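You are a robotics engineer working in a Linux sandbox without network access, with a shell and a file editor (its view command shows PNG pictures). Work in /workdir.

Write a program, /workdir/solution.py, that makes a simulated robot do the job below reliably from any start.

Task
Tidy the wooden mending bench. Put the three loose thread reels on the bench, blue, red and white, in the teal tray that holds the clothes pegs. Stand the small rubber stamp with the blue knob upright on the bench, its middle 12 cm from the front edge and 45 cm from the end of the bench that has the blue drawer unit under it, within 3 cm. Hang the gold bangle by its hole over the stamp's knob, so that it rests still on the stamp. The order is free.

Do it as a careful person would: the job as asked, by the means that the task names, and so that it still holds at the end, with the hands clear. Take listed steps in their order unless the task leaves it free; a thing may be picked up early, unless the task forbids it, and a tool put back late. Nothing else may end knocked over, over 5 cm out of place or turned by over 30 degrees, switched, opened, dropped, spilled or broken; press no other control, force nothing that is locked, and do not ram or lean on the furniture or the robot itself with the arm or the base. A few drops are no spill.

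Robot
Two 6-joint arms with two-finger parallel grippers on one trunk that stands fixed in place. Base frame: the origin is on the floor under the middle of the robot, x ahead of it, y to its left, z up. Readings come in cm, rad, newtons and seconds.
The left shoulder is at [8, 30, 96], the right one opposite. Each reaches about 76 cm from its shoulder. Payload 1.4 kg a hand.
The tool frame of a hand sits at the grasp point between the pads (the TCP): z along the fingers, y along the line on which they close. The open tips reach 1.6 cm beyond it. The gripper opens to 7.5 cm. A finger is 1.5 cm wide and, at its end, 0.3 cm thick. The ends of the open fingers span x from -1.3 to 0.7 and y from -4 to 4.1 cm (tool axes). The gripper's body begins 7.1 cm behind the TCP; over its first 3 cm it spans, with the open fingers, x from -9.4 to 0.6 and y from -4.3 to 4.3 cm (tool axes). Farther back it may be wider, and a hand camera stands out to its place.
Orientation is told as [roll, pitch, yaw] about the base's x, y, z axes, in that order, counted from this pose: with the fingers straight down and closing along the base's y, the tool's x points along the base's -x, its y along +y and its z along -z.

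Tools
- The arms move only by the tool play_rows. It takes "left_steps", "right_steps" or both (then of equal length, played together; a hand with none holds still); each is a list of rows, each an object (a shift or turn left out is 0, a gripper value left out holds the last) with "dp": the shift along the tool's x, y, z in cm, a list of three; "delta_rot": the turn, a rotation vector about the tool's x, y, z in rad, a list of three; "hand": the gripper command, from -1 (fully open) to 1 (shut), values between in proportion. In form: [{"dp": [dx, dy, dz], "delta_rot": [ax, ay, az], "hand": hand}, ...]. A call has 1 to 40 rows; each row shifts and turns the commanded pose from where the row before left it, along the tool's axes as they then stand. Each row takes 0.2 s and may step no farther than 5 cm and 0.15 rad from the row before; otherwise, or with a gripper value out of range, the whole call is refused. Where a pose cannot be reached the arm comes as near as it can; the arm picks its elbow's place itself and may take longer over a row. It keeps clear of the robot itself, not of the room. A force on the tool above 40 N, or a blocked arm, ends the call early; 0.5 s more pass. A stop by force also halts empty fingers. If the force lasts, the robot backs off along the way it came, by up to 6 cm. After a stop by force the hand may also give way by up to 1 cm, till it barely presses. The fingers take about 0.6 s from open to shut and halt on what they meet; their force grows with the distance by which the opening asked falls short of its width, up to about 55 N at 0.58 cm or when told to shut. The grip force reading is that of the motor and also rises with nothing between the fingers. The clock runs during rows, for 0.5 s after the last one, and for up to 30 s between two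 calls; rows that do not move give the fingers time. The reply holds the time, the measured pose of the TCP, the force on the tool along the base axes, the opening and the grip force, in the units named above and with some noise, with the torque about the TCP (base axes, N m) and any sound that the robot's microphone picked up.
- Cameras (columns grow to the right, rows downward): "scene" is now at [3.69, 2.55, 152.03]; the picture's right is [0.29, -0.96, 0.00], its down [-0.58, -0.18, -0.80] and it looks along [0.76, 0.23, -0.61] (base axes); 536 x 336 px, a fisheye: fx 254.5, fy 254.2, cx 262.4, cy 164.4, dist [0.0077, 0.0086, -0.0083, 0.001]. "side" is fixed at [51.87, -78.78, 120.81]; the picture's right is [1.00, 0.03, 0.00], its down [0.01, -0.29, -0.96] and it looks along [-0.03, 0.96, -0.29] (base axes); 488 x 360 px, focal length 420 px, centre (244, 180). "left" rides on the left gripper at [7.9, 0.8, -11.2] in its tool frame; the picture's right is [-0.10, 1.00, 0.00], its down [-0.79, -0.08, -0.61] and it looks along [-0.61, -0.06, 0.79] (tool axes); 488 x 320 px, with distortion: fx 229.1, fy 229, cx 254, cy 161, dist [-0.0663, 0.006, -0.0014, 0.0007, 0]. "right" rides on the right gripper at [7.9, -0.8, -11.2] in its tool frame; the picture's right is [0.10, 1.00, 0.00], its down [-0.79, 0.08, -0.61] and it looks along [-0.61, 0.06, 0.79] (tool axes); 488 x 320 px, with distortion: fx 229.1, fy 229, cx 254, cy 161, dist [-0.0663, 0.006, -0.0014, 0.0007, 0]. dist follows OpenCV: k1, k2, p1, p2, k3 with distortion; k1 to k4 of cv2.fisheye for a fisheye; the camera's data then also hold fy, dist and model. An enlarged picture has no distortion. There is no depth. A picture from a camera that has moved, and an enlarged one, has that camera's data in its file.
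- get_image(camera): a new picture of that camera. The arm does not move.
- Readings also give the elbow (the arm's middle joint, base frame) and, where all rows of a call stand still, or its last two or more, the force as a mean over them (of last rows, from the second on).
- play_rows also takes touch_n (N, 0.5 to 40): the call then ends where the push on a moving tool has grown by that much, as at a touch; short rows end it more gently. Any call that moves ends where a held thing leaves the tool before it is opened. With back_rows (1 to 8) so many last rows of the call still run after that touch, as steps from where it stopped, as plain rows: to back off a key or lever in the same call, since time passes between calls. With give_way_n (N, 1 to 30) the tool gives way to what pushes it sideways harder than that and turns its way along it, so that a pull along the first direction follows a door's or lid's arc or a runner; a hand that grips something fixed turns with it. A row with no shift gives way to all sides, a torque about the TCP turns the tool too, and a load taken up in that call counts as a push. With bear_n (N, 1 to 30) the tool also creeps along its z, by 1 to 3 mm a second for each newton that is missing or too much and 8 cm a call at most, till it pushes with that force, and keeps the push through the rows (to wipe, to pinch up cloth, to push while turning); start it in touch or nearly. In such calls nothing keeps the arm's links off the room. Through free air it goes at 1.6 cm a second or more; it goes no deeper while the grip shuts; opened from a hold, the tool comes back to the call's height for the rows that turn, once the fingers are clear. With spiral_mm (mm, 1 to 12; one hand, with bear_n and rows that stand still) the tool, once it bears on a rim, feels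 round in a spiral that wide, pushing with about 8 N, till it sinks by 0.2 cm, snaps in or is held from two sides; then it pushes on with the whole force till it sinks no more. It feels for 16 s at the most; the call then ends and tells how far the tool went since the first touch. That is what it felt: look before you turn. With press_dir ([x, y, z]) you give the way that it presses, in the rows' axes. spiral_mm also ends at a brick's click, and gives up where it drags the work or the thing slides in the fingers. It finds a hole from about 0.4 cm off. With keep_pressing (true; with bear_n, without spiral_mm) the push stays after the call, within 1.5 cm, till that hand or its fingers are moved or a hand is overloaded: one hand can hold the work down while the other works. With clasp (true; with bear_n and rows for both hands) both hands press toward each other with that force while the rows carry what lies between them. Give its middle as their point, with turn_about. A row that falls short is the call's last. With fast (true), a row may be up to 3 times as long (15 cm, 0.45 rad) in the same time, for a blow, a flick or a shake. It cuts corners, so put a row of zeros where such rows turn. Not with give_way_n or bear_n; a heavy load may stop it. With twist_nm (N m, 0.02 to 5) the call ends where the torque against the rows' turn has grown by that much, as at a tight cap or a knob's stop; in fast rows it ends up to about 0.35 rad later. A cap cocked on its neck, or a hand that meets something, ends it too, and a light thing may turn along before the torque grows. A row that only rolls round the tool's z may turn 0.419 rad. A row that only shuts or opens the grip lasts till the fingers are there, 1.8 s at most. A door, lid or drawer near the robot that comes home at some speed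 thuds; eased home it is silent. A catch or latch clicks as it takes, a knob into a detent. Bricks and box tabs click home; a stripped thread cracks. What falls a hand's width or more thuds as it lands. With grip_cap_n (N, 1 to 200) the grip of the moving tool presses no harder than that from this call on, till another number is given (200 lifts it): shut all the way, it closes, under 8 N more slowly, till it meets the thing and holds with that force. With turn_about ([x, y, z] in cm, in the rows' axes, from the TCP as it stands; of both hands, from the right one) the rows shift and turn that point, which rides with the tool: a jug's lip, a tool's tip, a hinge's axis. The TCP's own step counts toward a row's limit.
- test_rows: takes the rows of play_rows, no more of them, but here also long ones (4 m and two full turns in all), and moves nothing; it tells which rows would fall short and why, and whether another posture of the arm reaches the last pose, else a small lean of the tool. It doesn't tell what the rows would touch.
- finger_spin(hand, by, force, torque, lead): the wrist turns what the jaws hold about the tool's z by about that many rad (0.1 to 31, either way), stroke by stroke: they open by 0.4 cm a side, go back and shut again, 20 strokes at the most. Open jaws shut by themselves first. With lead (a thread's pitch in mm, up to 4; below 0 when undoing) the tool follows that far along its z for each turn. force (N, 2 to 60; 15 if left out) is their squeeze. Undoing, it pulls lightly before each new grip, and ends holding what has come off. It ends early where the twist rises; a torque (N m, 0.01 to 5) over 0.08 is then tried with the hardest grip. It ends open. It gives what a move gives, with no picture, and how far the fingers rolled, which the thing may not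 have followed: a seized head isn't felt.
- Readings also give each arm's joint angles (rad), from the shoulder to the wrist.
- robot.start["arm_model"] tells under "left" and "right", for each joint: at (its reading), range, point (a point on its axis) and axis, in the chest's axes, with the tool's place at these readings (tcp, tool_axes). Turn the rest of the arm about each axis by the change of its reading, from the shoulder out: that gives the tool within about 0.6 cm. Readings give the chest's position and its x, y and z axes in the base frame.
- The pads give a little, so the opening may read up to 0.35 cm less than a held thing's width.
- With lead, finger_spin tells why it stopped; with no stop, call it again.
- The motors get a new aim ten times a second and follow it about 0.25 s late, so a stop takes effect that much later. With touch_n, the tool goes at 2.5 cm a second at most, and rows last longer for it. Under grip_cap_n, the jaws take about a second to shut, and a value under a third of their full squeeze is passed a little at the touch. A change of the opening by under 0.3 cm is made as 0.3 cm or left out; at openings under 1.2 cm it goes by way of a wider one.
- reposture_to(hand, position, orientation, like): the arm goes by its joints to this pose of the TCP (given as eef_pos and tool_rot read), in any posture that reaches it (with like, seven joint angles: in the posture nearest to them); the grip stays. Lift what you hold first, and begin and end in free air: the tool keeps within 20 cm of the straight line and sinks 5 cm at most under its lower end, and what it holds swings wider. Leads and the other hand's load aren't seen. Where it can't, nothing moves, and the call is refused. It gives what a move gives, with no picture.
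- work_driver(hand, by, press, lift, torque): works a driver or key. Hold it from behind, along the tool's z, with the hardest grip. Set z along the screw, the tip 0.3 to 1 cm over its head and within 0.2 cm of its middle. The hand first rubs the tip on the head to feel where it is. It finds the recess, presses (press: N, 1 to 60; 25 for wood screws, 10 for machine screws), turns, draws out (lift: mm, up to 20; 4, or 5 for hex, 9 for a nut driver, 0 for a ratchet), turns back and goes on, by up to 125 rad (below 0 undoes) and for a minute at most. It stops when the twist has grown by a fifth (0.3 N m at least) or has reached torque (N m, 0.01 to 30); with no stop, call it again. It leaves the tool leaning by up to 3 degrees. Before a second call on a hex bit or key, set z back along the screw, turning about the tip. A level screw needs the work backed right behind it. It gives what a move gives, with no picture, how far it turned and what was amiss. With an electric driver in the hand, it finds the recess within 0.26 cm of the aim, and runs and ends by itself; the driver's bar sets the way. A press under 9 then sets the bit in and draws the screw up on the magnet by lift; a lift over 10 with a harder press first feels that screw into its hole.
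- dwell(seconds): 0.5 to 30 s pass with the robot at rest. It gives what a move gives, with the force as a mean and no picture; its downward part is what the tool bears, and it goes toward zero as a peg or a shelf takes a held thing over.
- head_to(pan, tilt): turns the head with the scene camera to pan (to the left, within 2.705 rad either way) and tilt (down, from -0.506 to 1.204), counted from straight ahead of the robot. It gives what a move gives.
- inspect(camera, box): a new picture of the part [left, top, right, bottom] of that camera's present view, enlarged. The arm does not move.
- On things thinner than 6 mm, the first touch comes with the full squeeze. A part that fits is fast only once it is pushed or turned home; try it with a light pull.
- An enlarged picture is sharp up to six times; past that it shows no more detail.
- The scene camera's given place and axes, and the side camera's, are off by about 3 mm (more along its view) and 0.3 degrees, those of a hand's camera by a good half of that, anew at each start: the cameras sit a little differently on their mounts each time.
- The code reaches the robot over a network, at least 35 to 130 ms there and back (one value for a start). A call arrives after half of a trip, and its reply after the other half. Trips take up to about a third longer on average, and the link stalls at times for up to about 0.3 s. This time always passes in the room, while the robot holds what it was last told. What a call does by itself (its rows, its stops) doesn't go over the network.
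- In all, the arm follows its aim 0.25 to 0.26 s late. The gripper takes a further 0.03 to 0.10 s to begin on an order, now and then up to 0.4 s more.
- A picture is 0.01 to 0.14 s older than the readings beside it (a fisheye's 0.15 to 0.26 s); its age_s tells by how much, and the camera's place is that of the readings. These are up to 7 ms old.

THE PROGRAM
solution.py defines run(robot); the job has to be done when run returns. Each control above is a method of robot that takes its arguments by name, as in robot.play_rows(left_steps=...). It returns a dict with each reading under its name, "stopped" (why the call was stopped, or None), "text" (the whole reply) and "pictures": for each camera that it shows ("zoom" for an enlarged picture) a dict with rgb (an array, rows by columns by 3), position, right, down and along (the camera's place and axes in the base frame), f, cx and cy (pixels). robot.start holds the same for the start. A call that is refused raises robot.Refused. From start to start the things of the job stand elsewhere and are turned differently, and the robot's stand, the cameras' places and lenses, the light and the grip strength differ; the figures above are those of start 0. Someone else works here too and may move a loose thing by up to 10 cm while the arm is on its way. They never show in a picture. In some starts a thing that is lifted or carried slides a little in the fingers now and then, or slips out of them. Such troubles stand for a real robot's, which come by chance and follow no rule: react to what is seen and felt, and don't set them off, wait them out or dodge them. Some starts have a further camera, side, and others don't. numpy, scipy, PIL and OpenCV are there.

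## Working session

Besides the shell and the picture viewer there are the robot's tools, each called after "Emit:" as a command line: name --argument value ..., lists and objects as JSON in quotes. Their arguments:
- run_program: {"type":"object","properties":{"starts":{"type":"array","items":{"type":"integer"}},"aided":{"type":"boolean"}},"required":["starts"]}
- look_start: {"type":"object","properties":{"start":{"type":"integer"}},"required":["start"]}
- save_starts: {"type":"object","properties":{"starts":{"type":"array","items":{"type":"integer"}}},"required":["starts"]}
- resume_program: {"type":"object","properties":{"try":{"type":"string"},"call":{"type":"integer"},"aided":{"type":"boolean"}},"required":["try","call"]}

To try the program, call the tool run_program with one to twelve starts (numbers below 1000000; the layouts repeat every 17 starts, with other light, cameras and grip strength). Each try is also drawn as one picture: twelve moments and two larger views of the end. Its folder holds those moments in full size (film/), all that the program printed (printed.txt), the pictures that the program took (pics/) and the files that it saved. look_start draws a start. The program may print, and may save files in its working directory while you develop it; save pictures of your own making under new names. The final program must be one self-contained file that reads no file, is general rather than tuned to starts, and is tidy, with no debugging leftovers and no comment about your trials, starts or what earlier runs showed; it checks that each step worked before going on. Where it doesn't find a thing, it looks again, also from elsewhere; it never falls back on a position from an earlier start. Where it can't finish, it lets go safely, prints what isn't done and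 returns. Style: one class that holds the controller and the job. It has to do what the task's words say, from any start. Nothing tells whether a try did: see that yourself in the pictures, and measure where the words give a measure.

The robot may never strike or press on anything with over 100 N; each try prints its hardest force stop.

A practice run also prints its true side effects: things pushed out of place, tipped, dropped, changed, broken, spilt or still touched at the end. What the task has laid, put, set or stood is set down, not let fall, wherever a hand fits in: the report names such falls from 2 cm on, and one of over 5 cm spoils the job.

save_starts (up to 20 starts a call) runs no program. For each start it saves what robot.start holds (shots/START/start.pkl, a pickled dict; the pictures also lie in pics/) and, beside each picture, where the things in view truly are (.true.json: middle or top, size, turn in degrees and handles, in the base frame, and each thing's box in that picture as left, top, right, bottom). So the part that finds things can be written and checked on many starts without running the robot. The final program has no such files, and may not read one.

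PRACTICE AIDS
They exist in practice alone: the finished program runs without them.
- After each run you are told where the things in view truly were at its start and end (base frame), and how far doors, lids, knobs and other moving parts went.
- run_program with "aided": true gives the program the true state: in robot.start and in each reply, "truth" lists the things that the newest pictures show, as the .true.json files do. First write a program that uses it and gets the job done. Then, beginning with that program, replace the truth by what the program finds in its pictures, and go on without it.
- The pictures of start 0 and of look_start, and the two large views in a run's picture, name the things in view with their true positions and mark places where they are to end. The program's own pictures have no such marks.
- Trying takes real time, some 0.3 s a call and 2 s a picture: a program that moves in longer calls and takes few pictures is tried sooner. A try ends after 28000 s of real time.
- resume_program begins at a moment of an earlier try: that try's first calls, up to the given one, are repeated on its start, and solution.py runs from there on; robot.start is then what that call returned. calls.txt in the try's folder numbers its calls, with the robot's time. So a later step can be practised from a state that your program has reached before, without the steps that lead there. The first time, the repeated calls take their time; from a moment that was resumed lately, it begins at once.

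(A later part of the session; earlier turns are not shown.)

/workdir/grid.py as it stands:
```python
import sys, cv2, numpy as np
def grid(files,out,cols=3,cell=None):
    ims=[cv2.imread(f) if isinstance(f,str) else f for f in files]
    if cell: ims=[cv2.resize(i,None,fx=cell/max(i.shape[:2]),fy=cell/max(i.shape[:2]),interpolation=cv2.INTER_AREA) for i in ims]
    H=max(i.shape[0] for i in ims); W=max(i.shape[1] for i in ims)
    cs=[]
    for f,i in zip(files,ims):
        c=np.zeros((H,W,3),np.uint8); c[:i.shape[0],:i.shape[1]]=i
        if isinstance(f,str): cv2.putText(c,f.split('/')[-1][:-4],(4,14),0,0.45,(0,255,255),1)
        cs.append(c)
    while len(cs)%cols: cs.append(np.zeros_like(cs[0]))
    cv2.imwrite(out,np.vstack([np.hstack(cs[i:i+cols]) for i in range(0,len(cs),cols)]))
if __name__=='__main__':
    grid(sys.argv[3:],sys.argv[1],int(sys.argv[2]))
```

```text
truly, at the end (base frame, cm): thread reel middle [53.7, -24.5, 89.4], turned -105.0 degrees; teal peg tray top [50.0, -22.0, 86.4], turned -90.0 degrees; thread reel middle [53.7, -15.8, 89.4], turned 130.0 degrees; thread reel middle [47.0, -24.5, 89.4], turned 160.0 degrees; self-inking stamp middle [50.1, 5.0, 89.8], turned -132.0 degrees; mending bench top [58.0, -28.0, 86.0], turned -180.0 degrees; bangle middle [49.9, 5.2, 88.9], turned -144.0 degrees; soap end middle [49.0, -44.0, 86.5], turned -90.0 degrees; soap end middle [49.0, -38.0, 86.5], turned -150.0 degrees; peg jaw middle [46.1, -26.8, 86.9], turned to -0.0 degrees (shut 0.0, open 20.0); clothes peg middle [47.1, -26.5, 86.9], turned -90.0 degrees; peg jaw middle [49.6, -26.8, 86.9], turned to -0.0 degrees (shut 0.0, open 20.0); denim pocket middle [51.7, 31.7, 86.1], its own corners [[59.1, 39.0, 86.1], [45.4, 39.4, 86.1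], [44.6, 24.7, 86.1], [58.4, 24.3, 86.1]], 100% lying open; soap end middle [55.0, -44.0, 86.5], turned -120.0 degrees; clothes peg middle [50.6, -26.5, 86.9], turned -90.0 degrees; soap end middle [55.0, -38.0, 86.5], turned -180.0 degrees
truly, parts that move: peg jaw turns from 0 (shut) to 20 (open) degrees: -0 at the start, -0 to -0 on the way, -0 at the end; peg jaw turns from 0 (shut) to 20 (open) degrees: -0 at the start, -0 to -0 on the way, -0 at the end; peg jaw turns from 0 (shut) to 20 (open) degrees: -0 at the start, -0 to -0 on the way, -0 at the end; peg jaw turns from 0 (shut) to 20 (open) degrees: -0 at the start, -0 to -0 on the way, -0 at the end; peg jaw turns from 0 (shut) to 20 (open) degrees: -0 at the start, -0 to -0 on the way, -0 at the end; peg jaw turns from 0 (shut) to 20 (open) degrees: -0 at the start, -0 to -0 on the way, -0 at the end; sewing machine crank turns from 0 (shut) to 360 (open) degrees: -0 at the start, -0 to -0 on the way, -0 at the end; presser foot slides from 0 (shut) to 27 (open) mm: 0 at the start, 0 to 0 on the way, 0 at the end
The blue reel is in the tray.
The red reel is in the tray.
The white reel is in the tray.
The stamp is standing in its place.
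The bangle is resting on the stamp.

start 40: the program ran to its end; ended at 223 s after 152 calls; force stops 0; side effects: none; picture: runs/017_start40/film.png
truly, at the start (base frame, cm): thread reel middle [46.4, -1.4, 88.0], turned 73.0 degrees; teal peg tray top [50.0, -17.0, 86.4], turned -90.0 degrees; thread reel middle [39.4, 13.8, 88.0], turned -87.0 degrees; thread reel middle [58.1, -3.8, 88.0], turned -100.0 degrees; self-inking stamp middle [58.7, 12.0, 89.8], turned 179.0 degrees; mending bench top [58.0, -23.0, 86.0], turned -180.0 degrees; bangle middle [50.6, 21.5, 86.5], turned 120.0 degrees; denim pocket middle [51.7, 36.7, 86.1], its own corners [[59.1, 44.0, 86.1], [45.4, 44.4, 86.1], [44.6, 29.7, 86.1], [58.4, 29.3, 86.1]], 100% lying open; peg jaw middle [46.1, -21.8, 86.9], turned to -0.0 degrees (shut 0.0, open 20.0); clothes peg middle [47.1, -21.5, 86.9], turned -90.0 degrees; soap end middle [49.0, -33.0, 86.5], turned -150.0 degrees; peg jaw middle [49.6, -21.8, 86.9], turned to -0.0 degrees (shut 0.0, open 20.0); clothes peg middle [50.6, -21.5, 86.9], turned -90.0 degrees; peg jaw middle [46.1, -12.8, 86.9], turned to -0.0 degrees (shut 0.0, open 20.0); peg tray middle [50.0, -17.0, 88.0], turned -90.0 degrees; clothes peg middle [47.1, -12.5, 86.9], turned -90.0 degrees
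truly, at the end (base frame, cm): thread reel middle [53.6, -10.8, 89.4], turned 47.0 degrees; teal peg tray top [50.0, -17.0, 86.4], turned -90.0 degrees; thread reel middle [50.6, -19.2, 89.4], turned -130.0 degrees; thread reel middle [46.8, -20.0, 89.4], turned -113.0 degrees; self-inking stamp middle [50.0, 9.7, 89.8], turned -130.0 degrees; mending bench top [58.0, -23.0, 86.0], turned -180.0 degrees; bangle middle [49.6, 10.4, 88.9], turned 95.0 degrees; soap end middle [49.0, -39.0, 86.5], turned -90.0 degrees; soap end middle [49.0, -33.0, 86.5], turned -150.0 degrees; denim pocket middle [51.7, 36.7, 86.1], its own corners [[59.1, 44.0, 86.1], [45.4, 44.4, 86.1], [44.6, 29.7, 86.1], [58.4, 29.3, 86.1]], 100% lying open; peg jaw middle [46.1, -21.8, 86.9], turned to -0.0 degrees (shut 0.0, open 20.0); soap end middle [55.0, -39.0, 86.5], turned -120.0 degrees; clothes peg middle [47.1, -21.5, 86.9], turned -90.0 degrees; soap end middle [55.0, -33.0, 86.5], turned -180.0 degrees; peg jaw middle [49.7, -21.8, 86.9], turned to -0.0 degrees (shut 0.0, open 20.0); clothes peg middle [50.7, -21.5, 86.9], turned -90.0 degrees
truly, parts that move: peg jaw turns from 0 (shut) to 20 (open) degrees: -0 at the start, -0 to -0 on the way, -0 at the end; peg jaw turns from 0 (shut) to 20 (open) degrees: -0 at the start, -0 to -0 on the way, -0 at the end; peg jaw turns from 0 (shut) to 20 (open) degrees: -0 at the start, -0 to -0 on the way, -0 at the end; peg jaw turns from 0 (shut) to 20 (open) degrees: -0 at the start, -0 to -0 on the way, -0 at the end; peg jaw turns from 0 (shut) to 20 (open) degrees: -0 at the start, -0 to -0 on the way, -0 at the end; peg jaw turns from 0 (shut) to 20 (open) degrees: -0 at the start, -0 to -0 on the way, -0 at the end; peg jaw turns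 from 0 (shut) to 20 (open) degrees: -0 at the start, -0 to -0 on the way, -0 at the end; sewing machine crank turns from 0 (shut) to 360 (open) degrees: -0 at the start, -0 to -0 on the way, -0 at the end
The blue reel is in the tray.
The red reel is in the tray.
The white reel is in the tray.
The stamp is standing in its place.
The bangle is resting on the stamp.

start 41: the program ran to its end; ended at 311 s after 221 calls; force stops 0; side effects: none; picture: runs/017_start41/film.png
truly, at the start (base frame, cm): thread reel middle [40.8, -6.4, 88.0], turned 148.0 degrees; teal peg tray top [50.0, -22.0, 86.4], turned -90.0 degrees; thread reel middle [52.8, 3.9, 88.0], turned -169.0 degrees; thread reel middle [53.1, -3.9, 88.0], turned 169.0 degrees; self-inking stamp middle [60.0, -4.0, 89.8], turned -4.0 degrees; mending bench top [58.0, -28.0, 86.0], turned -180.0 degrees; bangle middle [44.2, 15.3, 86.5], turned -121.0 degrees; denim pocket middle [51.7, 31.7, 86.1], its own corners [[59.1, 39.0, 86.1], [45.4, 39.4, 86.1], [44.6, 24.7, 86.1], [58.4, 24.3, 86.1]], 100% lying open; peg jaw middle [46.1, -26.8, 86.9], turned to -0.0 degrees (shut 0.0, open 20.0); clothes peg middle [47.1, -26.5, 86.9], turned -90.0 degrees; peg jaw middle [49.6, -26.8, 86.9], turned to -0.0 degrees (shut 0.0, open 20.0); peg jaw middle [46.1, -17.8, 86.9], turned to -0.0 degrees (shut 0.0, open 20.0); soap end middle [49.0, -38.0, 86.5], turned -150.0 degrees; clothes peg middle [50.6, -26.5, 86.9], turned -90.0 degrees; clothes peg middle [47.1, -17.5, 86.9], turned -90.0 degrees; peg tray middle [50.0, -22.0, 88.0], turned -90.0 degrees
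truly, at the end (base frame, cm): thread reel middle [50.5, -24.6, 89.4], turned 119.0 degrees; teal peg tray top [50.0, -22.0, 86.4], turned -90.0 degrees; thread reel middle [53.8, -16.0, 89.4], turned 172.0 degrees; thread reel middle [46.8, -25.6, 89.4], turned 146.0 degrees; self-inking stamp middle [48.6, 4.3, 89.8], turned 40.0 degrees; mending bench top [58.0, -28.0, 86.0], turned -180.0 degrees; bangle middle [48.3, 4.9, 88.9], turned 115.0 degrees; soap end middle [49.0, -44.0, 86.5], turned -90.0 degrees; soap end middle [49.0, -38.0, 86.5], turned -150.0 degrees; peg jaw middle [46.1, -26.8, 86.9], turned to -0.0 degrees (shut 0.0, open 20.0); clothes peg middle [47.1, -26.5, 86.9], turned -90.0 degrees; denim pocket middle [51.7, 31.7, 86.1], its own corners [[59.1, 39.0, 86.1], [45.4, 39.4, 86.1], [44.6, 24.7, 86.1], [58.4, 24.3, 86.1]], 100% lying open; peg jaw middle [49.7, -26.8, 86.9], turned to -0.0 degrees (shut 0.0, open 20.0); soap end middle [55.0, -44.0, 86.5], turned -120.0 degrees; soap end middle [55.0, -38.0, 86.5], turned -180.0 degrees; clothes peg middle [50.7, -26.5, 86.9], turned -90.0 degrees
truly, parts that move: peg jaw turns from 0 (shut) to 20 (open) degrees: -0 at the start, -0 to -0 on the way, -0 at the end; peg jaw turns from 0 (shut) to 20 (open) degrees: -0 at the start, -0 to -0 on the way, -0 at the end; peg jaw turns from 0 (shut) to 20 (open) degrees: -0 at the start, -0 to -0 on the way, -0 at the end; peg jaw turns from 0 (shut) to 20 (open) degrees: -0 at the start, -0 to -0 on the way, -0 at the end; peg jaw turns from 0 (shut) to 20 (open) degrees: -0 at the start, -0 to -0 on the way, -0 at the end; peg jaw turns from 0 (shut) to 20 (open) degrees: -0 at the start, -0 to -0 on the way, -0 at the end; peg jaw turns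 from 0 (shut) to 20 (open) degrees: -0 at the start, -0 to -0 on the way, -0 at the end
Setback: the bangle is not where it was.
The blue reel is in the tray.
The red reel is in the tray.
The white reel is in the tray.
The stamp is standing in its place.
The bangle is resting on the stamp.

start 42: the program ran to its end; ended at 208 s after 154 calls; force stops 0; side effects: none; picture: runs/017_start42/film.png
truly, at the start (base frame, cm): thread reel middle [42.5, -8.3, 88.0], turned 103.0 degrees; teal peg tray top [45.0, -22.0, 86.4], turned -90.0 degrees; thread reel middle [36.5, -6.2, 88.0], turned -43.0 degrees; thread reel middle [56.4, -4.2, 88.0], turned -46.0 degrees; self-inking stamp middle [56.9, 4.6, 89.8], turned -168.0 degrees; mending bench top [53.0, -28.0, 86.0], turned -180.0 degrees; bangle middle [43.2, 18.0, 86.5], turned 90.0 degrees; denim pocket middle [46.7, 31.7, 86.1], its own corners [[54.1, 39.0, 86.1], [40.4, 39.4, 86.1], [39.6, 24.7, 86.1], [53.4, 24.3, 86.1]], 100% lying open; peg jaw middle [41.1, -26.8, 86.9], turned to -0.0 degrees (shut 0.0, open 20.0); clothes peg middle [42.1, -26.5, 86.9], turned -90.0 degrees; peg jaw middle [44.6, -26.8, 86.9], turned to -0.0 degrees (shut 0.0, open 20.0); clothes peg middle [45.6, -26.5, 86.9], turned -90.0 degrees; peg jaw middle [41.1, -17.8, 86.9], turned to -0.0 degrees (shut 0.0, open 20.0); peg tray middle [45.0, -22.0, 88.0], turned -90.0 degrees; clothes peg middle [42.1, -17.5, 86.9], turned -90.0 degrees; peg jaw middle [48.1, -26.8, 86.9], turned to -0.0 degrees (shut 0.0, open 20.0)
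truly, at the end (base frame, cm): thread reel middle [43.6, -17.9, 88.6], turned 119.0 degrees; teal peg tray top [45.0, -22.0, 86.4], turned -90.0 degrees; thread reel middle [41.7, -24.6, 89.4], turned -72.0 degrees; thread reel middle [48.5, -24.7, 89.4], turned -60.0 degrees; self-inking stamp middle [45.5, 4.7, 89.8], turned -151.0 degrees; mending bench top [53.0, -28.0, 86.0], turned -180.0 degrees; bangle middle [45.4, 4.6, 88.9], turned 47.0 degrees; soap end middle [44.0, -44.0, 86.5], turned -90.0 degrees; soap end middle [44.0, -38.0, 86.5], turned -150.0 degrees; denim pocket middle [46.7, 31.7, 86.1], its own corners [[54.1, 39.0, 86.1], [40.4, 39.4, 86.1], [39.6, 24.7, 86.1], [53.4, 24.3, 86.1]], 100% lying open; peg jaw middle [41.1, -26.8, 86.9], turned to -0.0 degrees (shut 0.0, open 20.0); clothes peg middle [42.1, -26.5, 86.9], turned -90.0 degrees; soap end middle [50.0, -44.0, 86.5], turned -120.0 degrees; peg jaw middle [44.6, -26.8, 86.9], turned to -0.0 degrees (shut 0.0, open 20.0); soap end middle [50.0, -38.0, 86.5], turned -180.0 degrees; clothes peg middle [45.6, -26.5, 86.9], turned -90.0 degrees
truly, parts that move: peg jaw turns from 0 (shut) to 20 (open) degrees: -0 at the start, -0 to -0 on the way, -0 at the end; peg jaw turns from 0 (shut) to 20 (open) degrees: -0 at the start, -0 to -0 on the way, -0 at the end; peg jaw turns from 0 (shut) to 20 (open) degrees: -0 at the start, -0 to -0 on the way, -0 at the end; peg jaw turns from 0 (shut) to 20 (open) degrees: -0 at the start, -0 to -0 on the way, -0 at the end; peg jaw turns from 0 (shut) to 20 (open) degrees: -0 at the start, -0 to -0 on the way, -0 at the end; peg jaw turns from 0 (shut) to 20 (open) degrees: -0 at the start, -0 to -0 on the way, -0 at the end; peg jaw turns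 from 0 (shut) to 20 (open) degrees: -0 at the start, -0 to -0 on the way, -0 at the end; peg jaw turns from 0 (shut) to 20 (open) degrees: -0 at the start, -0 to -0 on the way, -0 at the end
The blue reel is in the tray.
The red reel is in the tray.
The white reel is in the tray.
The stamp is standing in its place.
The bangle is resting on the stamp.

start 43: the program ran to its end; ended at 224 s after 158 calls; force stops 0; side effects: none; picture: runs/017_start43/film.png
truly, at the start (base frame, cm): thread reel middle [50.8, -3.1, 88.0], turned 23.0 degrees; teal peg tray top [50.0, -22.0, 86.4], turned -90.0 degrees; thread reel middle [41.5, 0.1, 88.0], turned -61.0 degrees; thread reel middle [59.2, -10.5, 88.0], turned 4.0 degrees; self-inking stamp middle [60.3, 11.5, 89.8], turned -59.0 degrees; mending bench top [58.0, -28.0, 86.0], turned -180.0 degrees; bangle middle [49.2, 15.8, 86.5], turned 152.0 degrees; denim pocket middle [51.7, 31.7, 86.1], its own corners [[59.1, 39.0, 86.1], [45.4, 39.4, 86.1], [44.6, 24.7, 86.1], [58.4, 24.3, 86.1]], 100% lying open; peg jaw middle [46.1, -26.8, 86.9], turned to -0.0 degrees (shut 0.0, open 20.0); clothes peg middle [47.1, -26.5, 86.9], turned -90.0 degrees; peg jaw middle [49.6, -26.8, 86.9], turned to -0.0 degrees (shut 0.0, open 20.0); clothes peg middle [50.6, -26.5, 86.9], turned -90.0 degrees; clothes peg middle [47.1, -17.5, 86.9], turned -90.0 degrees; peg tray middle [50.0, -22.0, 88.0], turned -90.0 degrees; peg jaw middle [49.6, -17.8, 86.9], turned to -0.0 degrees (shut 0.0, open 20.0); peg jaw middle [53.1, -26.8, 86.9], turned to -0.0 degrees (shut 0.0, open 20.0)
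truly, at the end (base frame, cm): thread reel middle [53.4, -16.0, 89.4], turned -4.0 degrees; teal peg tray top [50.0, -22.0, 86.4], turned -90.0 degrees; thread reel middle [50.3, -24.6, 89.4], turned -101.0 degrees; thread reel middle [46.0, -16.4, 89.4], turned -11.0 degrees; self-inking stamp middle [48.7, 5.8, 89.8], turned -104.0 degrees; mending bench top [58.0, -28.0, 86.0], turned -180.0 degrees; bangle middle [48.6, 5.9, 88.9], turned 138.0 degrees; soap end middle [49.0, -44.0, 86.5], turned -90.0 degrees; soap end middle [49.0, -38.0, 86.5], turned -150.0 degrees; peg jaw middle [46.1, -26.8, 86.9], turned to -0.0 degrees (shut 0.0, open 20.0); denim pocket middle [51.7, 31.7, 86.1], its own corners [[59.1, 39.0, 86.1], [45.4, 39.4, 86.1], [44.6, 24.7, 86.1], [58.4, 24.3, 86.1]], 100% lying open; clothes peg middle [47.1, -26.5, 86.9], turned -90.0 degrees; peg jaw middle [49.6, -26.8, 86.9], turned to -0.0 degrees (shut 0.0, open 20.0); soap end middle [55.0, -44.0, 86.5], turned -120.0 degrees; clothes peg middle [50.6, -26.5, 86.9], turned -90.0 degrees; soap end middle [55.0, -38.0, 86.5], turned -180.0 degrees
truly, parts that move: peg jaw turns from 0 (shut) to 20 (open) degrees: -0 at the start, -0 to -0 on the way, -0 at the end; peg jaw turns from 0 (shut) to 20 (open) degrees: -0 at the start, -0 to -0 on the way, -0 at the end; peg jaw turns from 0 (shut) to 20 (open) degrees: -0 at the start, -0 to -0 on the way, -0 at the end; peg jaw turns from 0 (shut) to 20 (open) degrees: -0 at the start, -0 to -0 on the way, -0 at the end; peg jaw turns from 0 (shut) to 20 (open) degrees: -0 at the start, -0 to -0 on the way, -0 at the end; peg jaw turns from 0 (shut) to 20 (open) degrees: -0 at the start, -0 to -0 on the way, -0 at the end; sewing machine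 crank turns from 0 (shut) to 360 (open) degrees: -0 at the start, -0 to -0 on the way, -0 at the end; presser foot slides from 0 (shut) to 27 (open) mm: 0 at the start, 0 to 0 on the way, 0 at the end
The blue reel is in the tray.
The red reel is in the tray.
The white reel is in the tray.
The stamp is standing in its place.
The bangle is resting on the stamp.

start 44: the program ran to its end; ended at 215 s after 152 calls; force stops 0; side effects: none; picture: runs/017_start44/film.png
truly, at the start (base frame, cm): thread reel middle [49.1, 1.0, 88.0], turned 171.0 degrees; teal peg tray top [45.0, -22.0, 86.4], turned -90.0 degrees; thread reel middle [44.4, 4.7, 88.0], turned 153.0 degrees; thread reel middle [61.1, -1.5, 88.0], turned 62.0 degrees; self-inking stamp middle [55.8, 8.5, 89.8], turned -77.0 degrees; mending bench top [53.0, -28.0, 86.0], turned -180.0 degrees; bangle middle [46.2, 15.9, 86.5], turned 84.0 degrees; denim pocket middle [46.7, 31.7, 86.1], its own corners [[54.1, 39.0, 86.1], [40.4, 39.4, 86.1], [39.6, 24.7, 86.1], [53.4, 24.3, 86.1]], 100% lying open; peg jaw middle [41.1, -26.8, 86.9], turned to -0.0 degrees (shut 0.0, open 20.0); clothes peg middle [42.1, -26.5, 86.9], turned -90.0 degrees; peg jaw middle [44.6, -26.8, 86.9], turned to -0.0 degrees (shut 0.0, open 20.0); clothes peg middle [45.6, -26.5, 86.9], turned -90.0 degrees; peg jaw middle [41.1, -17.8, 86.9], turned to -0.0 degrees (shut 0.0, open 20.0); peg tray middle [45.0, -22.0, 88.0], turned -90.0 degrees; clothes peg middle [42.1, -17.5, 86.9], turned -90.0 degrees; peg jaw middle [48.1, -26.8, 86.9], turned to -0.0 degrees (shut 0.0, open 20.0)
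truly, at the end (base frame, cm): thread reel middle [40.2, -16.1, 89.4], turned 155.0 degrees; teal peg tray top [44.8, -21.7, 86.4], turned -90.0 degrees; thread reel middle [49.0, -24.0, 89.4], turned 119.0 degrees; thread reel middle [41.1, -24.8, 89.4], turned 41.0 degrees; self-inking stamp middle [45.9, 4.0, 89.8], turned -98.0 degrees; mending bench top [53.0, -28.0, 86.0], turned -180.0 degrees; bangle middle [46.0, 3.9, 88.9], turned 85.0 degrees; soap end middle [44.0, -44.0, 86.5], turned -90.0 degrees; soap end middle [44.0, -38.0, 86.5], turned -150.0 degrees; peg jaw middle [40.9, -26.6, 86.9], turned to -0.0 degrees (shut 0.0, open 20.0); clothes peg middle [41.9, -26.3, 86.9], turned -90.0 degrees; denim pocket middle [46.7, 31.7, 86.1], its own corners [[54.1, 39.0, 86.1], [40.4, 39.4, 86.1], [39.6, 24.7, 86.1], [53.4, 24.3, 86.1]], 100% lying open; peg jaw middle [44.4, -26.6, 86.9], turned to -0.0 degrees (shut 0.0, open 20.0); soap end middle [50.0, -44.0, 86.5], turned -120.0 degrees; soap end middle [50.0, -38.0, 86.5], turned -180.0 degrees; clothes peg middle [45.4, -26.3, 86.9], turned -91.0 degrees
truly, parts that move: peg jaw turns from 0 (shut) to 20 (open) degrees: -0 at the start, -0 to -0 on the way, -0 at the end; peg jaw turns from 0 (shut) to 20 (open) degrees: -0 at the start, -0 to -0 on the way, -0 at the end; peg jaw turns from 0 (shut) to 20 (open) degrees: -0 at the start, -0 to -0 on the way, -0 at the end; peg jaw turns from 0 (shut) to 20 (open) degrees: -0 at the start, -0 to -0 on the way, -0 at the end; peg jaw turns from 0 (shut) to 20 (open) degrees: -0 at the start, -0 to -0 on the way, -0 at the end; peg jaw turns from 0 (shut) to 20 (open) degrees: -0 at the start, -0 to -0 on the way, -0 at the end; peg jaw turns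 from 0 (shut) to 20 (open) degrees: -0 at the start, -0 to -0 on the way, -0 at the end; peg jaw turns from 0 (shut) to 20 (open) degrees: -0 at the start, -0 to -0 on the way, -0 at the end
The blue reel is in the tray.
The red reel is in the tray.
The white reel is in the tray.
The stamp is standing in its place.
The bangle is resting on the stamp.

start 46: the program ran to its end; ended at 212 s after 151 calls; force stops 0; side effects: none; picture: runs/017_start46/film.png
truly, at the start (base frame, cm): thread reel middle [46.1, 0.0, 88.0], turned 160.0 degrees; teal peg tray top [50.0, -27.0, 86.4], turned -90.0 degrees; thread reel middle [45.9, 9.0, 88.0], turned -93.0 degrees; thread reel middle [47.6, -7.7, 88.0], turned -122.0 degrees; self-inking stamp middle [58.8, -0.8, 89.8], turned 175.0 degrees; mending bench top [58.0, -33.0, 86.0], turned -180.0 degrees; bangle middle [60.6, 11.4, 86.5], turned -14.0 degrees; denim pocket middle [51.7, 26.7, 86.1], its own corners [[59.1, 34.0, 86.1], [45.4, 34.4, 86.1], [44.6, 19.7, 86.1], [58.4, 19.3, 86.1]], 100% lying open; peg jaw middle [46.1, -31.8, 86.9], turned to -0.0 degrees (shut 0.0, open 20.0); clothes peg middle [47.1, -31.5, 86.9], turned -90.0 degrees; clothes peg middle [47.1, -22.5, 86.9], turned -90.0 degrees; peg jaw middle [49.6, -31.8, 86.9], turned to -0.0 degrees (shut 0.0, open 20.0); peg tray middle [50.0, -27.0, 88.0], turned -90.0 degrees; clothes peg middle [50.6, -31.5, 86.9], turned -90.0 degrees; peg jaw middle [49.6, -22.8, 86.9], turned to -0.0 degrees (shut 0.0, open 20.0); clothes peg middle [50.6, -22.5, 86.9], turned -90.0 degrees
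truly, at the end (base frame, cm): thread reel middle [53.6, -20.9, 89.4], turned 129.0 degrees; teal peg tray top [50.0, -27.0, 86.4], turned -90.0 degrees; thread reel middle [50.1, -29.5, 89.4], turned -138.0 degrees; thread reel middle [46.0, -21.0, 89.4], turned -140.0 degrees; self-inking stamp middle [50.0, -0.2, 89.8], turned -145.0 degrees; mending bench top [58.0, -33.0, 86.0], turned -180.0 degrees; bangle middle [50.1, -1.0, 88.9], turned -42.0 degrees; soap end middle [49.0, -43.0, 86.5], turned -150.0 degrees; peg jaw middle [46.1, -31.8, 86.9], turned to -0.0 degrees (shut 0.0, open 20.0); soap end middle [49.0, -49.0, 86.5], turned -90.0 degrees; clothes peg middle [47.1, -31.5, 86.9], turned -90.0 degrees; peg jaw middle [49.6, -31.8, 86.9], turned to -0.0 degrees (shut 0.0, open 20.0); clothes peg middle [50.6, -31.5, 86.9], turned -90.0 degrees; peg tray middle [50.0, -27.0, 88.0], turned -90.0 degrees; soap end middle [55.0, -43.0, 86.5], turned -180.0 degrees; soap end middle [55.0, -49.0, 86.5], turned -120.0 degrees
truly, parts that move: peg jaw turns from 0 (shut) to 20 (open) degrees: -0 at the start, -0 to -0 on the way, -0 at the end; peg jaw turns from 0 (shut) to 20 (open) degrees: -0 at the start, -0 to -0 on the way, -0 at the end; peg jaw turns from 0 (shut) to 20 (open) degrees: -0 at the start, -0 to -0 on the way, -0 at the end; peg jaw turns from 0 (shut) to 20 (open) degrees: -0 at the start, -0 to -0 on the way, -0 at the end; peg jaw turns from 0 (shut) to 20 (open) degrees: -0 at the start, -0 to -0 on the way, -0 at the end; peg jaw turns from 0 (shut) to 20 (open) degrees: -0 at the start, -0 to -0 on the way, -0 at the end; sewing machine crank turns from 0 (shut) to 360 (open) degrees: -0 at the start, -0 to -0 on the way, -0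 at the end; presser foot slides from 0 (shut) to 27 (open) mm: 0 at the start, 0 to 0 on the way, 0 at the end
The blue reel is in the tray.
The red reel is in the tray.
The white reel is in the tray.
The stamp is standing in its place.
The bangle is resting on the stamp.

start 47: the program ran to its end; ended at 217 s after 154 calls; force stops 0; side effects: none; picture: runs/017_start47/film.png
truly, at the start (base frame, cm): thread reel middle [43.8, -9.4, 88.0], turned -12.0 degrees; teal peg tray top [50.0, -27.0, 86.4], turned -90.0 degrees; thread reel middle [40.2, 8.5, 88.0], turned -101.0 degrees; thread reel middle [53.3, -7.3, 88.0], turned 49.0 degrees; self-inking stamp middle [59.1, 2.6, 89.8], turned -173.0 degrees; mending bench top [58.0, -33.0, 86.0], turned -180.0 degrees; bangle middle [62.2, 12.5, 86.5], turned -29.0 degrees; denim pocket middle [51.7, 26.7, 86.1], its own corners [[59.1, 34.0, 86.1], [45.4, 34.4, 86.1], [44.6, 19.7, 86.1], [58.4, 19.3, 86.1]], 100% lying open; peg jaw middle [46.1, -31.8, 86.9], turned to -0.0 degrees (shut 0.0, open 20.0); clothes peg middle [47.1, -31.5, 86.9], turned -90.0 degrees; peg jaw middle [46.1, -22.8, 86.9], turned to -0.0 degrees (shut 0.0, open 20.0); clothes peg middle [47.1, -22.5, 86.9], turned -90.0 degrees; peg jaw middle [49.6, -31.8, 86.9], turned to -0.0 degrees (shut 0.0, open 20.0); peg tray middle [50.0, -27.0, 88.0], turned -90.0 degrees; clothes peg middle [50.6, -31.5, 86.9], turned -90.0 degrees; peg jaw middle [49.6, -22.8, 86.9], turned to -0.0 degrees (shut 0.0, open 20.0)
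truly, at the end (base frame, cm): thread reel middle [47.3, -29.6, 89.4], turned -39.0 degrees; teal peg tray top [50.0, -27.0, 86.4], turned -90.0 degrees; thread reel middle [54.2, -29.5, 89.4], turned -150.0 degrees; thread reel middle [53.5, -21.1, 89.4], turned 34.0 degrees; self-inking stamp middle [49.2, -0.4, 89.8], turned -138.0 degrees; mending bench top [58.0, -33.0, 86.0], turned -180.0 degrees; bangle middle [49.1, -0.1, 88.9], turned -69.0 degrees; peg jaw middle [46.1, -31.8, 86.9], turned to -0.0 degrees (shut 0.0, open 20.0); soap end middle [49.0, -43.0, 86.5], turned -150.0 degrees; clothes peg middle [47.1, -31.5, 86.9], turned -90.0 degrees; soap end middle [49.0, -49.0, 86.5], turned -90.0 degrees; peg jaw middle [49.6, -31.8, 86.9], turned to -0.0 degrees (shut 0.0, open 20.0); clothes peg middle [50.6, -31.5, 86.9], turned -90.0 degrees; peg jaw middle [46.1, -22.8, 86.9], turned to -0.0 degrees (shut 0.0, open 20.0); peg tray middle [50.0, -27.0, 88.0], turned -90.0 degrees; soap end middle [55.0, -43.0, 86.5], turned -180.0 degrees
truly, parts that move: peg jaw turns from 0 (shut) to 20 (open) degrees: -0 at the start, -0 to -0 on the way, -0 at the end; peg jaw turns from 0 (shut) to 20 (open) degrees: -0 at the start, -0 to -0 on the way, -0 at the end; peg jaw turns from 0 (shut) to 20 (open) degrees: -0 at the start, -0 to -0 on the way, -0 at the end; peg jaw turns from 0 (shut) to 20 (open) degrees: -0 at the start, -0 to -0 on the way, -0 at the end; peg jaw turns from 0 (shut) to 20 (open) degrees: -0 at the start, -0 to -0 on the way, -0 at the end; peg jaw turns from 0 (shut) to 20 (open) degrees: -0 at the start, -0 to -0 on the way, -0 at the end; sewing machine crank turns from 0 (shut) to 360 (open) degrees: -0 at the start, -0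 to -0 on the way, -0 at the end; presser foot slides from 0 (shut) to 27 (open) mm: 0 at the start, 0 to 0 on the way, 0 at the end
The blue reel is in the tray.
The red reel is in the tray.
The white reel is in the tray.
The stamp is standing in its place.
The bangle is resting on the stamp.

start 48: the program ran to its end; ended at 371 s after 243 calls; force stops 0; side effects: stamp tipped; picture: runs/017_start48/film.png
truly, at the start (base frame, cm): thread reel middle [52.1, -2.2, 88.0], turned 152.0 degrees; teal peg tray top [50.0, -22.0, 86.4], turned -90.0 degrees; thread reel middle [44.3, 3.2, 88.0], turned -112.0 degrees; thread reel middle [60.8, -4.6, 88.0], turned 15.0 degrees; self-inking stamp middle [58.6, 6.4, 89.8], turned 76.0 degrees; mending bench top [58.0, -28.0, 86.0], turned -180.0 degrees; bangle middle [63.2, 17.7, 86.5], turned 30.0 degrees; denim pocket middle [51.7, 31.7, 86.1], its own corners [[59.1, 39.0, 86.1], [45.4, 39.4, 86.1], [44.6, 24.7, 86.1], [58.4, 24.3, 86.1]], 100% lying open; peg jaw middle [46.1, -26.8, 86.9], turned to -0.0 degrees (shut 0.0, open 20.0); clothes peg middle [47.1, -26.5, 86.9], turned -90.0 degrees; peg jaw middle [49.6, -26.8, 86.9], turned to -0.0 degrees (shut 0.0, open 20.0); peg jaw middle [46.1, -17.8, 86.9], turned to -0.0 degrees (shut 0.0, open 20.0); clothes peg middle [50.6, -26.5, 86.9], turned -90.0 degrees; clothes peg middle [47.1, -17.5, 86.9], turned -90.0 degrees; peg tray middle [50.0, -22.0, 88.0], turned -90.0 degrees; peg jaw middle [49.6, -17.8, 86.9], turned to -0.0 degrees (shut 0.0, open 20.0)
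truly, at the end (base frame, cm): thread reel middle [53.7, -15.7, 89.4], turned 137.0 degrees; teal peg tray top [50.0, -22.0, 86.4], turned -90.0 degrees; thread reel middle [53.8, -24.4, 89.4], turned -150.0 degrees; thread reel middle [46.4, -24.4, 89.4], turned 9.0 degrees; self-inking stamp middle [48.5, -3.0, 88.4], turned -106.0 degrees; mending bench top [58.0, -28.0, 86.0], turned -180.0 degrees; bangle middle [43.1, -3.8, 86.5], turned 52.0 degrees; soap end middle [49.0, -44.0, 86.5], turned -90.0 degrees; soap end middle [49.0, -38.0, 86.5], turned -150.0 degrees; peg jaw middle [46.1, -26.8, 86.9], turned to -0.0 degrees (shut 0.0, open 20.0); clothes peg middle [47.1, -26.5, 86.9], turned -90.0 degrees; denim pocket middle [51.7, 31.7, 86.1], its own corners [[59.1, 39.0, 86.1], [45.4, 39.4, 86.1], [44.6, 24.7, 86.1], [58.4, 24.3, 86.1]], 100% lying open; peg jaw middle [49.6, -26.8, 86.9], turned to -0.0 degrees (shut 0.0, open 20.0); soap end middle [55.0, -44.0, 86.5], turned -120.0 degrees; clothes peg middle [50.6, -26.5, 86.9], turned -90.0 degrees; soap end middle [55.0, -38.0, 86.5], turned -180.0 degrees
truly, parts that move: peg jaw turns from 0 (shut) to 20 (open) degrees: -0 at the start, -0 to -0 on the way, -0 at the end; peg jaw turns from 0 (shut) to 20 (open) degrees: -0 at the start, -0 to -0 on the way, -0 at the end; peg jaw turns from 0 (shut) to 20 (open) degrees: -0 at the start, -0 to -0 on the way, -0 at the end; peg jaw turns from 0 (shut) to 20 (open) degrees: -0 at the start, -0 to -0 on the way, -0 at the end; peg jaw turns from 0 (shut) to 20 (open) degrees: -0 at the start, -0 to -0 on the way, -0 at the end; peg jaw turns from 0 (shut) to 20 (open) degrees: -0 at the start, -0 to -0 on the way, -0 at the end; sewing machine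 crank turns from 0 (shut) to 360 (open) degrees: -0 at the start, -0 to -0 on the way, -0 at the end; presser foot slides from 0 (shut) to 27 (open) mm: 0 at the start, 0 to 0 on the way, 0 at the end
Setback: the bangle is not where it was.
Setback: the bangle has been moved.
Setback: no way to take the stamp.
Setback: no way to take the stamp.
Setback: no way to take the stamp.
Setback: no way to take the stamp.
Setback: no way to take the stamp.
Setback: no way to take the stamp.
Setback: no way to take the stamp.
The blue reel is in the tray.
The red reel is in the tray.
The white reel is in the tray.
Not done: the stamp is not standing in its place.
Not done: the bangle is not resting on the stamp.
```

```bash
cd /workdir && awk '/PLAN.*stamp/,0' runs/017_start48/log.txt | grep -v "miss \|play#" | sed -E 's/tray\[[^]]*\][0-9.]+ //; s/(blue|red |whit)\[[^]]*\][0-9.]+L? ?//g' | cut -c1-190 | head -75
```

```text
PLAN#98 stamp [58.69  6.19 89.8 ] ('left', 2.2, 'z', array([ 0.55, -0.25, -0.8 ]), array([58.51,  6.27, 91.75]))
   open#100 l 5.25 -> 5.4 0.1 [48.42 11.01 97.76] 
  survey#101 stam[58.65  6.23 89.8 ]0.76 bang? 
   see#102 stamp 0.72  off [-0.03  0.24 -0.83] error l [-0.3  -0.05 -0.5 ] [-0.68 -1.3   4.89]
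   see#104 stamp 0.68  off [-0.02  0.72  0.15] error l [-0.39 -0.67 -0.2 ] [-0.27 -1.46  5.17]
   see#107 stamp 0.66  off [ 0.04 -0.02  0.  ] error l [-0.35 -0.68 -0.22] [-0.46 -1.38  5.37]
   open#109 l 0 -> 2.98 17.0 [58.56  6.15 91.17] 
   load#110 0.64 [0.76 0.13 1.12] up [-0.  0.  1.]
   drop [49.92  4.4  86.  ] [49.79  4.32 91.15] [ 0.52 -0.31 -0.8 ] 0.0
  survey#113 bang? 
   drop [49.92  4.4  86.  ] [49.79  4.32 91.15] [ 0.52 -0.31 -0.8 ] 0.0
   load#114 0.59 0.57 [0.74 0.13 1.1 ] up [ 0.02 -0.01  1.  ]
   drop [49.92  4.4  86.  ] [49.79  4.33 91.12] [ 0.52 -0.31 -0.8 ] 0.0
   load#116 0.63 0.63 [0.71 0.13 1.05] up [ 0. -0.  1.]
   drop [49.92  4.4  86.  ] [49.79  4.33 91.07] [ 0.52 -0.3  -0.8 ] 0.0
   load#118 0.60 0.59 [0.75 0.12 1.11] up [0. 0. 1.]
   drop [49.92  4.4  86.  ] [49.79  4.33 91.14] [ 0.52 -0.3  -0.8 ] 0.0
   open#122 l 4.65 -> 4.67 0.1 [49.71  4.36 91.2 ] 
  survey#126 bang[63.31 17.4  86.5 ]0.71 stam[49.97  4.72 89.8 ]0.72
PLAN#126 bangle [63.31 17.4  86.5 ] ('left', 2.6, 'z', array([ 0.55, -0.32, -0.77]), array([62.97, 20.97, 87.73]))
   open#128 l 2.6 -> 2.58 0.1 [53.37 26.86 97.66] 
  survey#129 bang[63.4  17.42 86.5 ]0.71 stam[49.97  4.72 89.8 ]0.71
   see#130 bangle 0.64  off [ 0.11 -0.52  0.48] error l [-0.14 -0.22 -0.13] [-0.95 -0.91  5.07]
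   see#132 bangle 0.62  off [-0.    0.24 -0.02] error l [-0.15 -0.44 -0.05] [-0.85 -0.83  5.15]
   see#135 bangle 0.54  off [ 0.11 -0.08  0.01] error l [-0.07 -0.38 -0.13] [-0.97 -0.54  5.13]
   open#138 l 0 -> 0.9 23.8 [63.25 21.09 87.95] 
   load#139 0.55 [ 0.82 -2.72  2.11] up [0. 0. 1.]
   drop [49.97  4.72 88.5 ] [51.55  7.54 90.43] [ 0.34 -0.55 -0.76] 0.2
  survey#142 stam[50.01  4.71 89.8 ]0.73
   drop [50.01  4.71 88.5 ] [51.58  7.54 90.43] [ 0.34 -0.55 -0.76] 0.1
   load#143 0.26 0.52 [ 1.01 -2.86  2.97] up [-0.09 -0.11  0.99]
   see#143 stamp 0.67  off [-0.47  0.07  0.03] error l [-0.42 -0.22  0.07] [-1.42 -0.6   5.17]
   drop [50.01  4.71 88.5 ] [51.29  8.39 90.68] [ 0.34 -0.59 -0.73] 0.2
   load#145 0.55 0.55 [ 0.98 -2.87  2.93] up [ 0.   -0.01  1.  ]
   see#145 stamp 0.68  off [0.17 0.38 0.23] error l [-0.28 -0.48  0.44] [-1.38 -0.23  5.18]
   drop [50.01  4.71 88.5 ] [51.29  8.39 90.62] [ 0.34 -0.59 -0.73] 0.2
   load#149 0.57 0.56 [ 0.99 -2.87  2.95] up [-0. -0.  1.]
   see#149 stamp 0.60  off [-0.12  0.06  0.09] error l [-0.3  -0.4   0.58] [-0.83 -1.1   5.2 ]
   drop [50.01  4.71 88.5 ] [51.3   8.39 90.64] [ 0.34 -0.59 -0.73] 0.2
   open#154 l 1.9 -> 1.9 0.1 [51.37  8.4  90.35] 
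   hung#159 0.20 0.25 0.21 0.29 0.23 0.24 0.33 0.12 0.22 0.33 0.33 0.15 0.33 0.33 0.12 0.22 0.28 0.33 0.22 0.23 0.28 0.21 0.22 0.23 0.17 0.57 [49.46  5.74 88.36] [-0.51  0.29  0.81]
  survey#159 stam[50.    4.73 89.8 ]0.59 bang[49.46  5.74 88.36]0.57
PLAN#159 bangle [49.46  5.74 88.36] ('right', 15.4, 'z', array([ 0.72,  0.4 , -0.57]), array([45.73,  5.53, 87.57]))
   open#161 r 2.6 -> 2.6 0.1 [35.99 -0.14 97.46] 
   hung#163 0.19 0.20 0.29 0.26 0.19 0.26 0.32 0.11 0.22 0.32 0.32 0.18 0.32 0.42 0.11 0.24 0.31 0.32 0.24 0.24 0.28 0.21 0.24 0.24 0.17 0.37 [49.67  5.52 89.  ] [-0.  0.  1.]
  survey#163 stam[49.88  4.74 89.8 ]0.62 bang[49.46  5.74 88.36]0.57
   see#164 bangle 0.32 FAILED off [ 2.1   2.19 -2.34] error r [-0.52 -0.25 -0.26] [ 1.25 -1.99 -4.35]
  !!#164 pick the bangle is not where it was
   hung#167 0.21 0.25 0.26 0.30 0.25 0.24 0.33 0.18 0.22 0.33 0.32 0.12 0.33 0.33 0.12 0.23 0.33 0.32 0.23 0.23 0.30 0.17 0.23 0.23 0.20 0.57 [49.47  5.74 88.36] [-0.51  0.29  0.81]
  survey#167 stam[49.91  4.79 89.8 ]0.65 bang[49.47  5.74 88.36]0.57
PLAN#167 bangle [49.47  5.74 88.36] ('left', 15.5, 'z', array([ 0.65, -0.56, -0.52]), array([45.87,  6.21, 87.56]))
   open#169 l 2.6 -> 2.6 0.0 [37.61 13.53 97.46] 
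   hung#171 0.24 0.25 0.27 0.29 0.24 0.25 0.33 0.18 0.22 0.33 0.33 0.14 0.34 0.33 0.12 0.23 0.33 0.33 0.22 0.23 0.33 0.17 0.22 0.22 0.17 0.57 [49.48  5.75 88.36] [-0.51  0.29  0.81]
  survey#171 stam[49.92  4.78 89.8 ]0.65 bang[49.48  5.75 88.36]0.57
   see#172 bangle 0.46  off [-0.48 -0.33 -0.81] error l [-0.86  0.29  0.32] [-1.56  0.44  6.17]
   see#174 bangle 0.37  off [-0.2   0.38  0.24] error l [-1.02  0.02  0.8 ] [-2.58  0.85  7.07]
   see#178 bangle 0.41  off [ 0.7  -0.74 -0.45] error l [-0.95 -0.1  -0.26] [-3.18  3.32  8.33]
   open#181 l 0 -> 1.05 22.6 [46.21  5.96 87.77] 
   load#182 0.42 [-0.02  3.04  2.94] up [-0.51  0.28  0.81]
   drop [49.92  4.78 88.5 ] [47.44  1.93 90.88] [ 0.43  0.06 -0.9 ] 0.0
  survey#186 stam?
   drop [49.92  4.78 88.5 ] [47.44  1.93 90.88] [ 0.43  0.06 -0.9 ] 0.0
   load#187 0.52 0.62 [-0.08  3.23  2.97] up [-0.  0.  1.]
   see#187 stamp 0.71  off [0.44 0.84 0.25] error l [-0.61 -0.78 -0.37] [-1.62  1.63  6.91]
   drop [49.92  4.78 88.5 ] [47.29  1.78 90.84] [ 0.43  0.06 -0.9 ] 0.0
   load#189 0.53 0.56 [-0.09  3.24  2.96] up [-0. -0.  1.]
   see#189 stamp 0.72  off [ 0.01  0.11 -0.01] error l [-0.52 -0.8  -0.44] [-1.18  0.43  6.05]
   drop [49.92  4.78 88.5 ] [46.75  2.36 90.82] [ 0.43 -0.02 -0.9 ] 0.2
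   load#191 0.51 0.54 [-0.06  3.21  3.03] up [0. 0. 1.]
   see#191 stamp 0.65  off [ 0.04 -0.19  0.04] error l [-0.37 -0.67 -0.43] [-1.28 -0.08  5.72]
   drop [49.92  4.78 88.5 ] [46.75  2.36 90.89] [ 0.43 -0.02 -0.9 ] 0.2
   open#195 l 1.9 -> 1.95 0.0 [46.72  2.29 91.  ] 
   hung#200 0.30 0.29 0.27 0.14 0.29 0.29 0.15 0.23 0.29 0.14 0.15 0.29 0.28 0.14 0.21 0.22 0.16 0.14 0.20 0.15 0.15 0.21 0.20 0.15 0.14 0.49 [49.19  3.74 88.36] [ 0.   -0.58  0.82]
  survey#200 stam[50.08  4.76 89.8 ]0.52 bang[49.19  3.74 88.36]0.49
PLAN#200 bangle [49.19  3.74 88.36] None
```

```bash
cd /workdir && cat fits.py; python3 fits.py runs/017_start48 115 240
```

```text
import sys,pickle
from grid import grid
F=pickle.load(open(sys.argv[1]+'/fits.pkl','rb')); lo,hi=(int(sys.argv[2]),int(sys.argv[3])) if len(sys.argv)>2 else (0,1e9)
grid([im for n,im in F if lo<=n<=hi],'v/a.png',8,190 if len(F)>24 and len(sys.argv)<3 else None)
```

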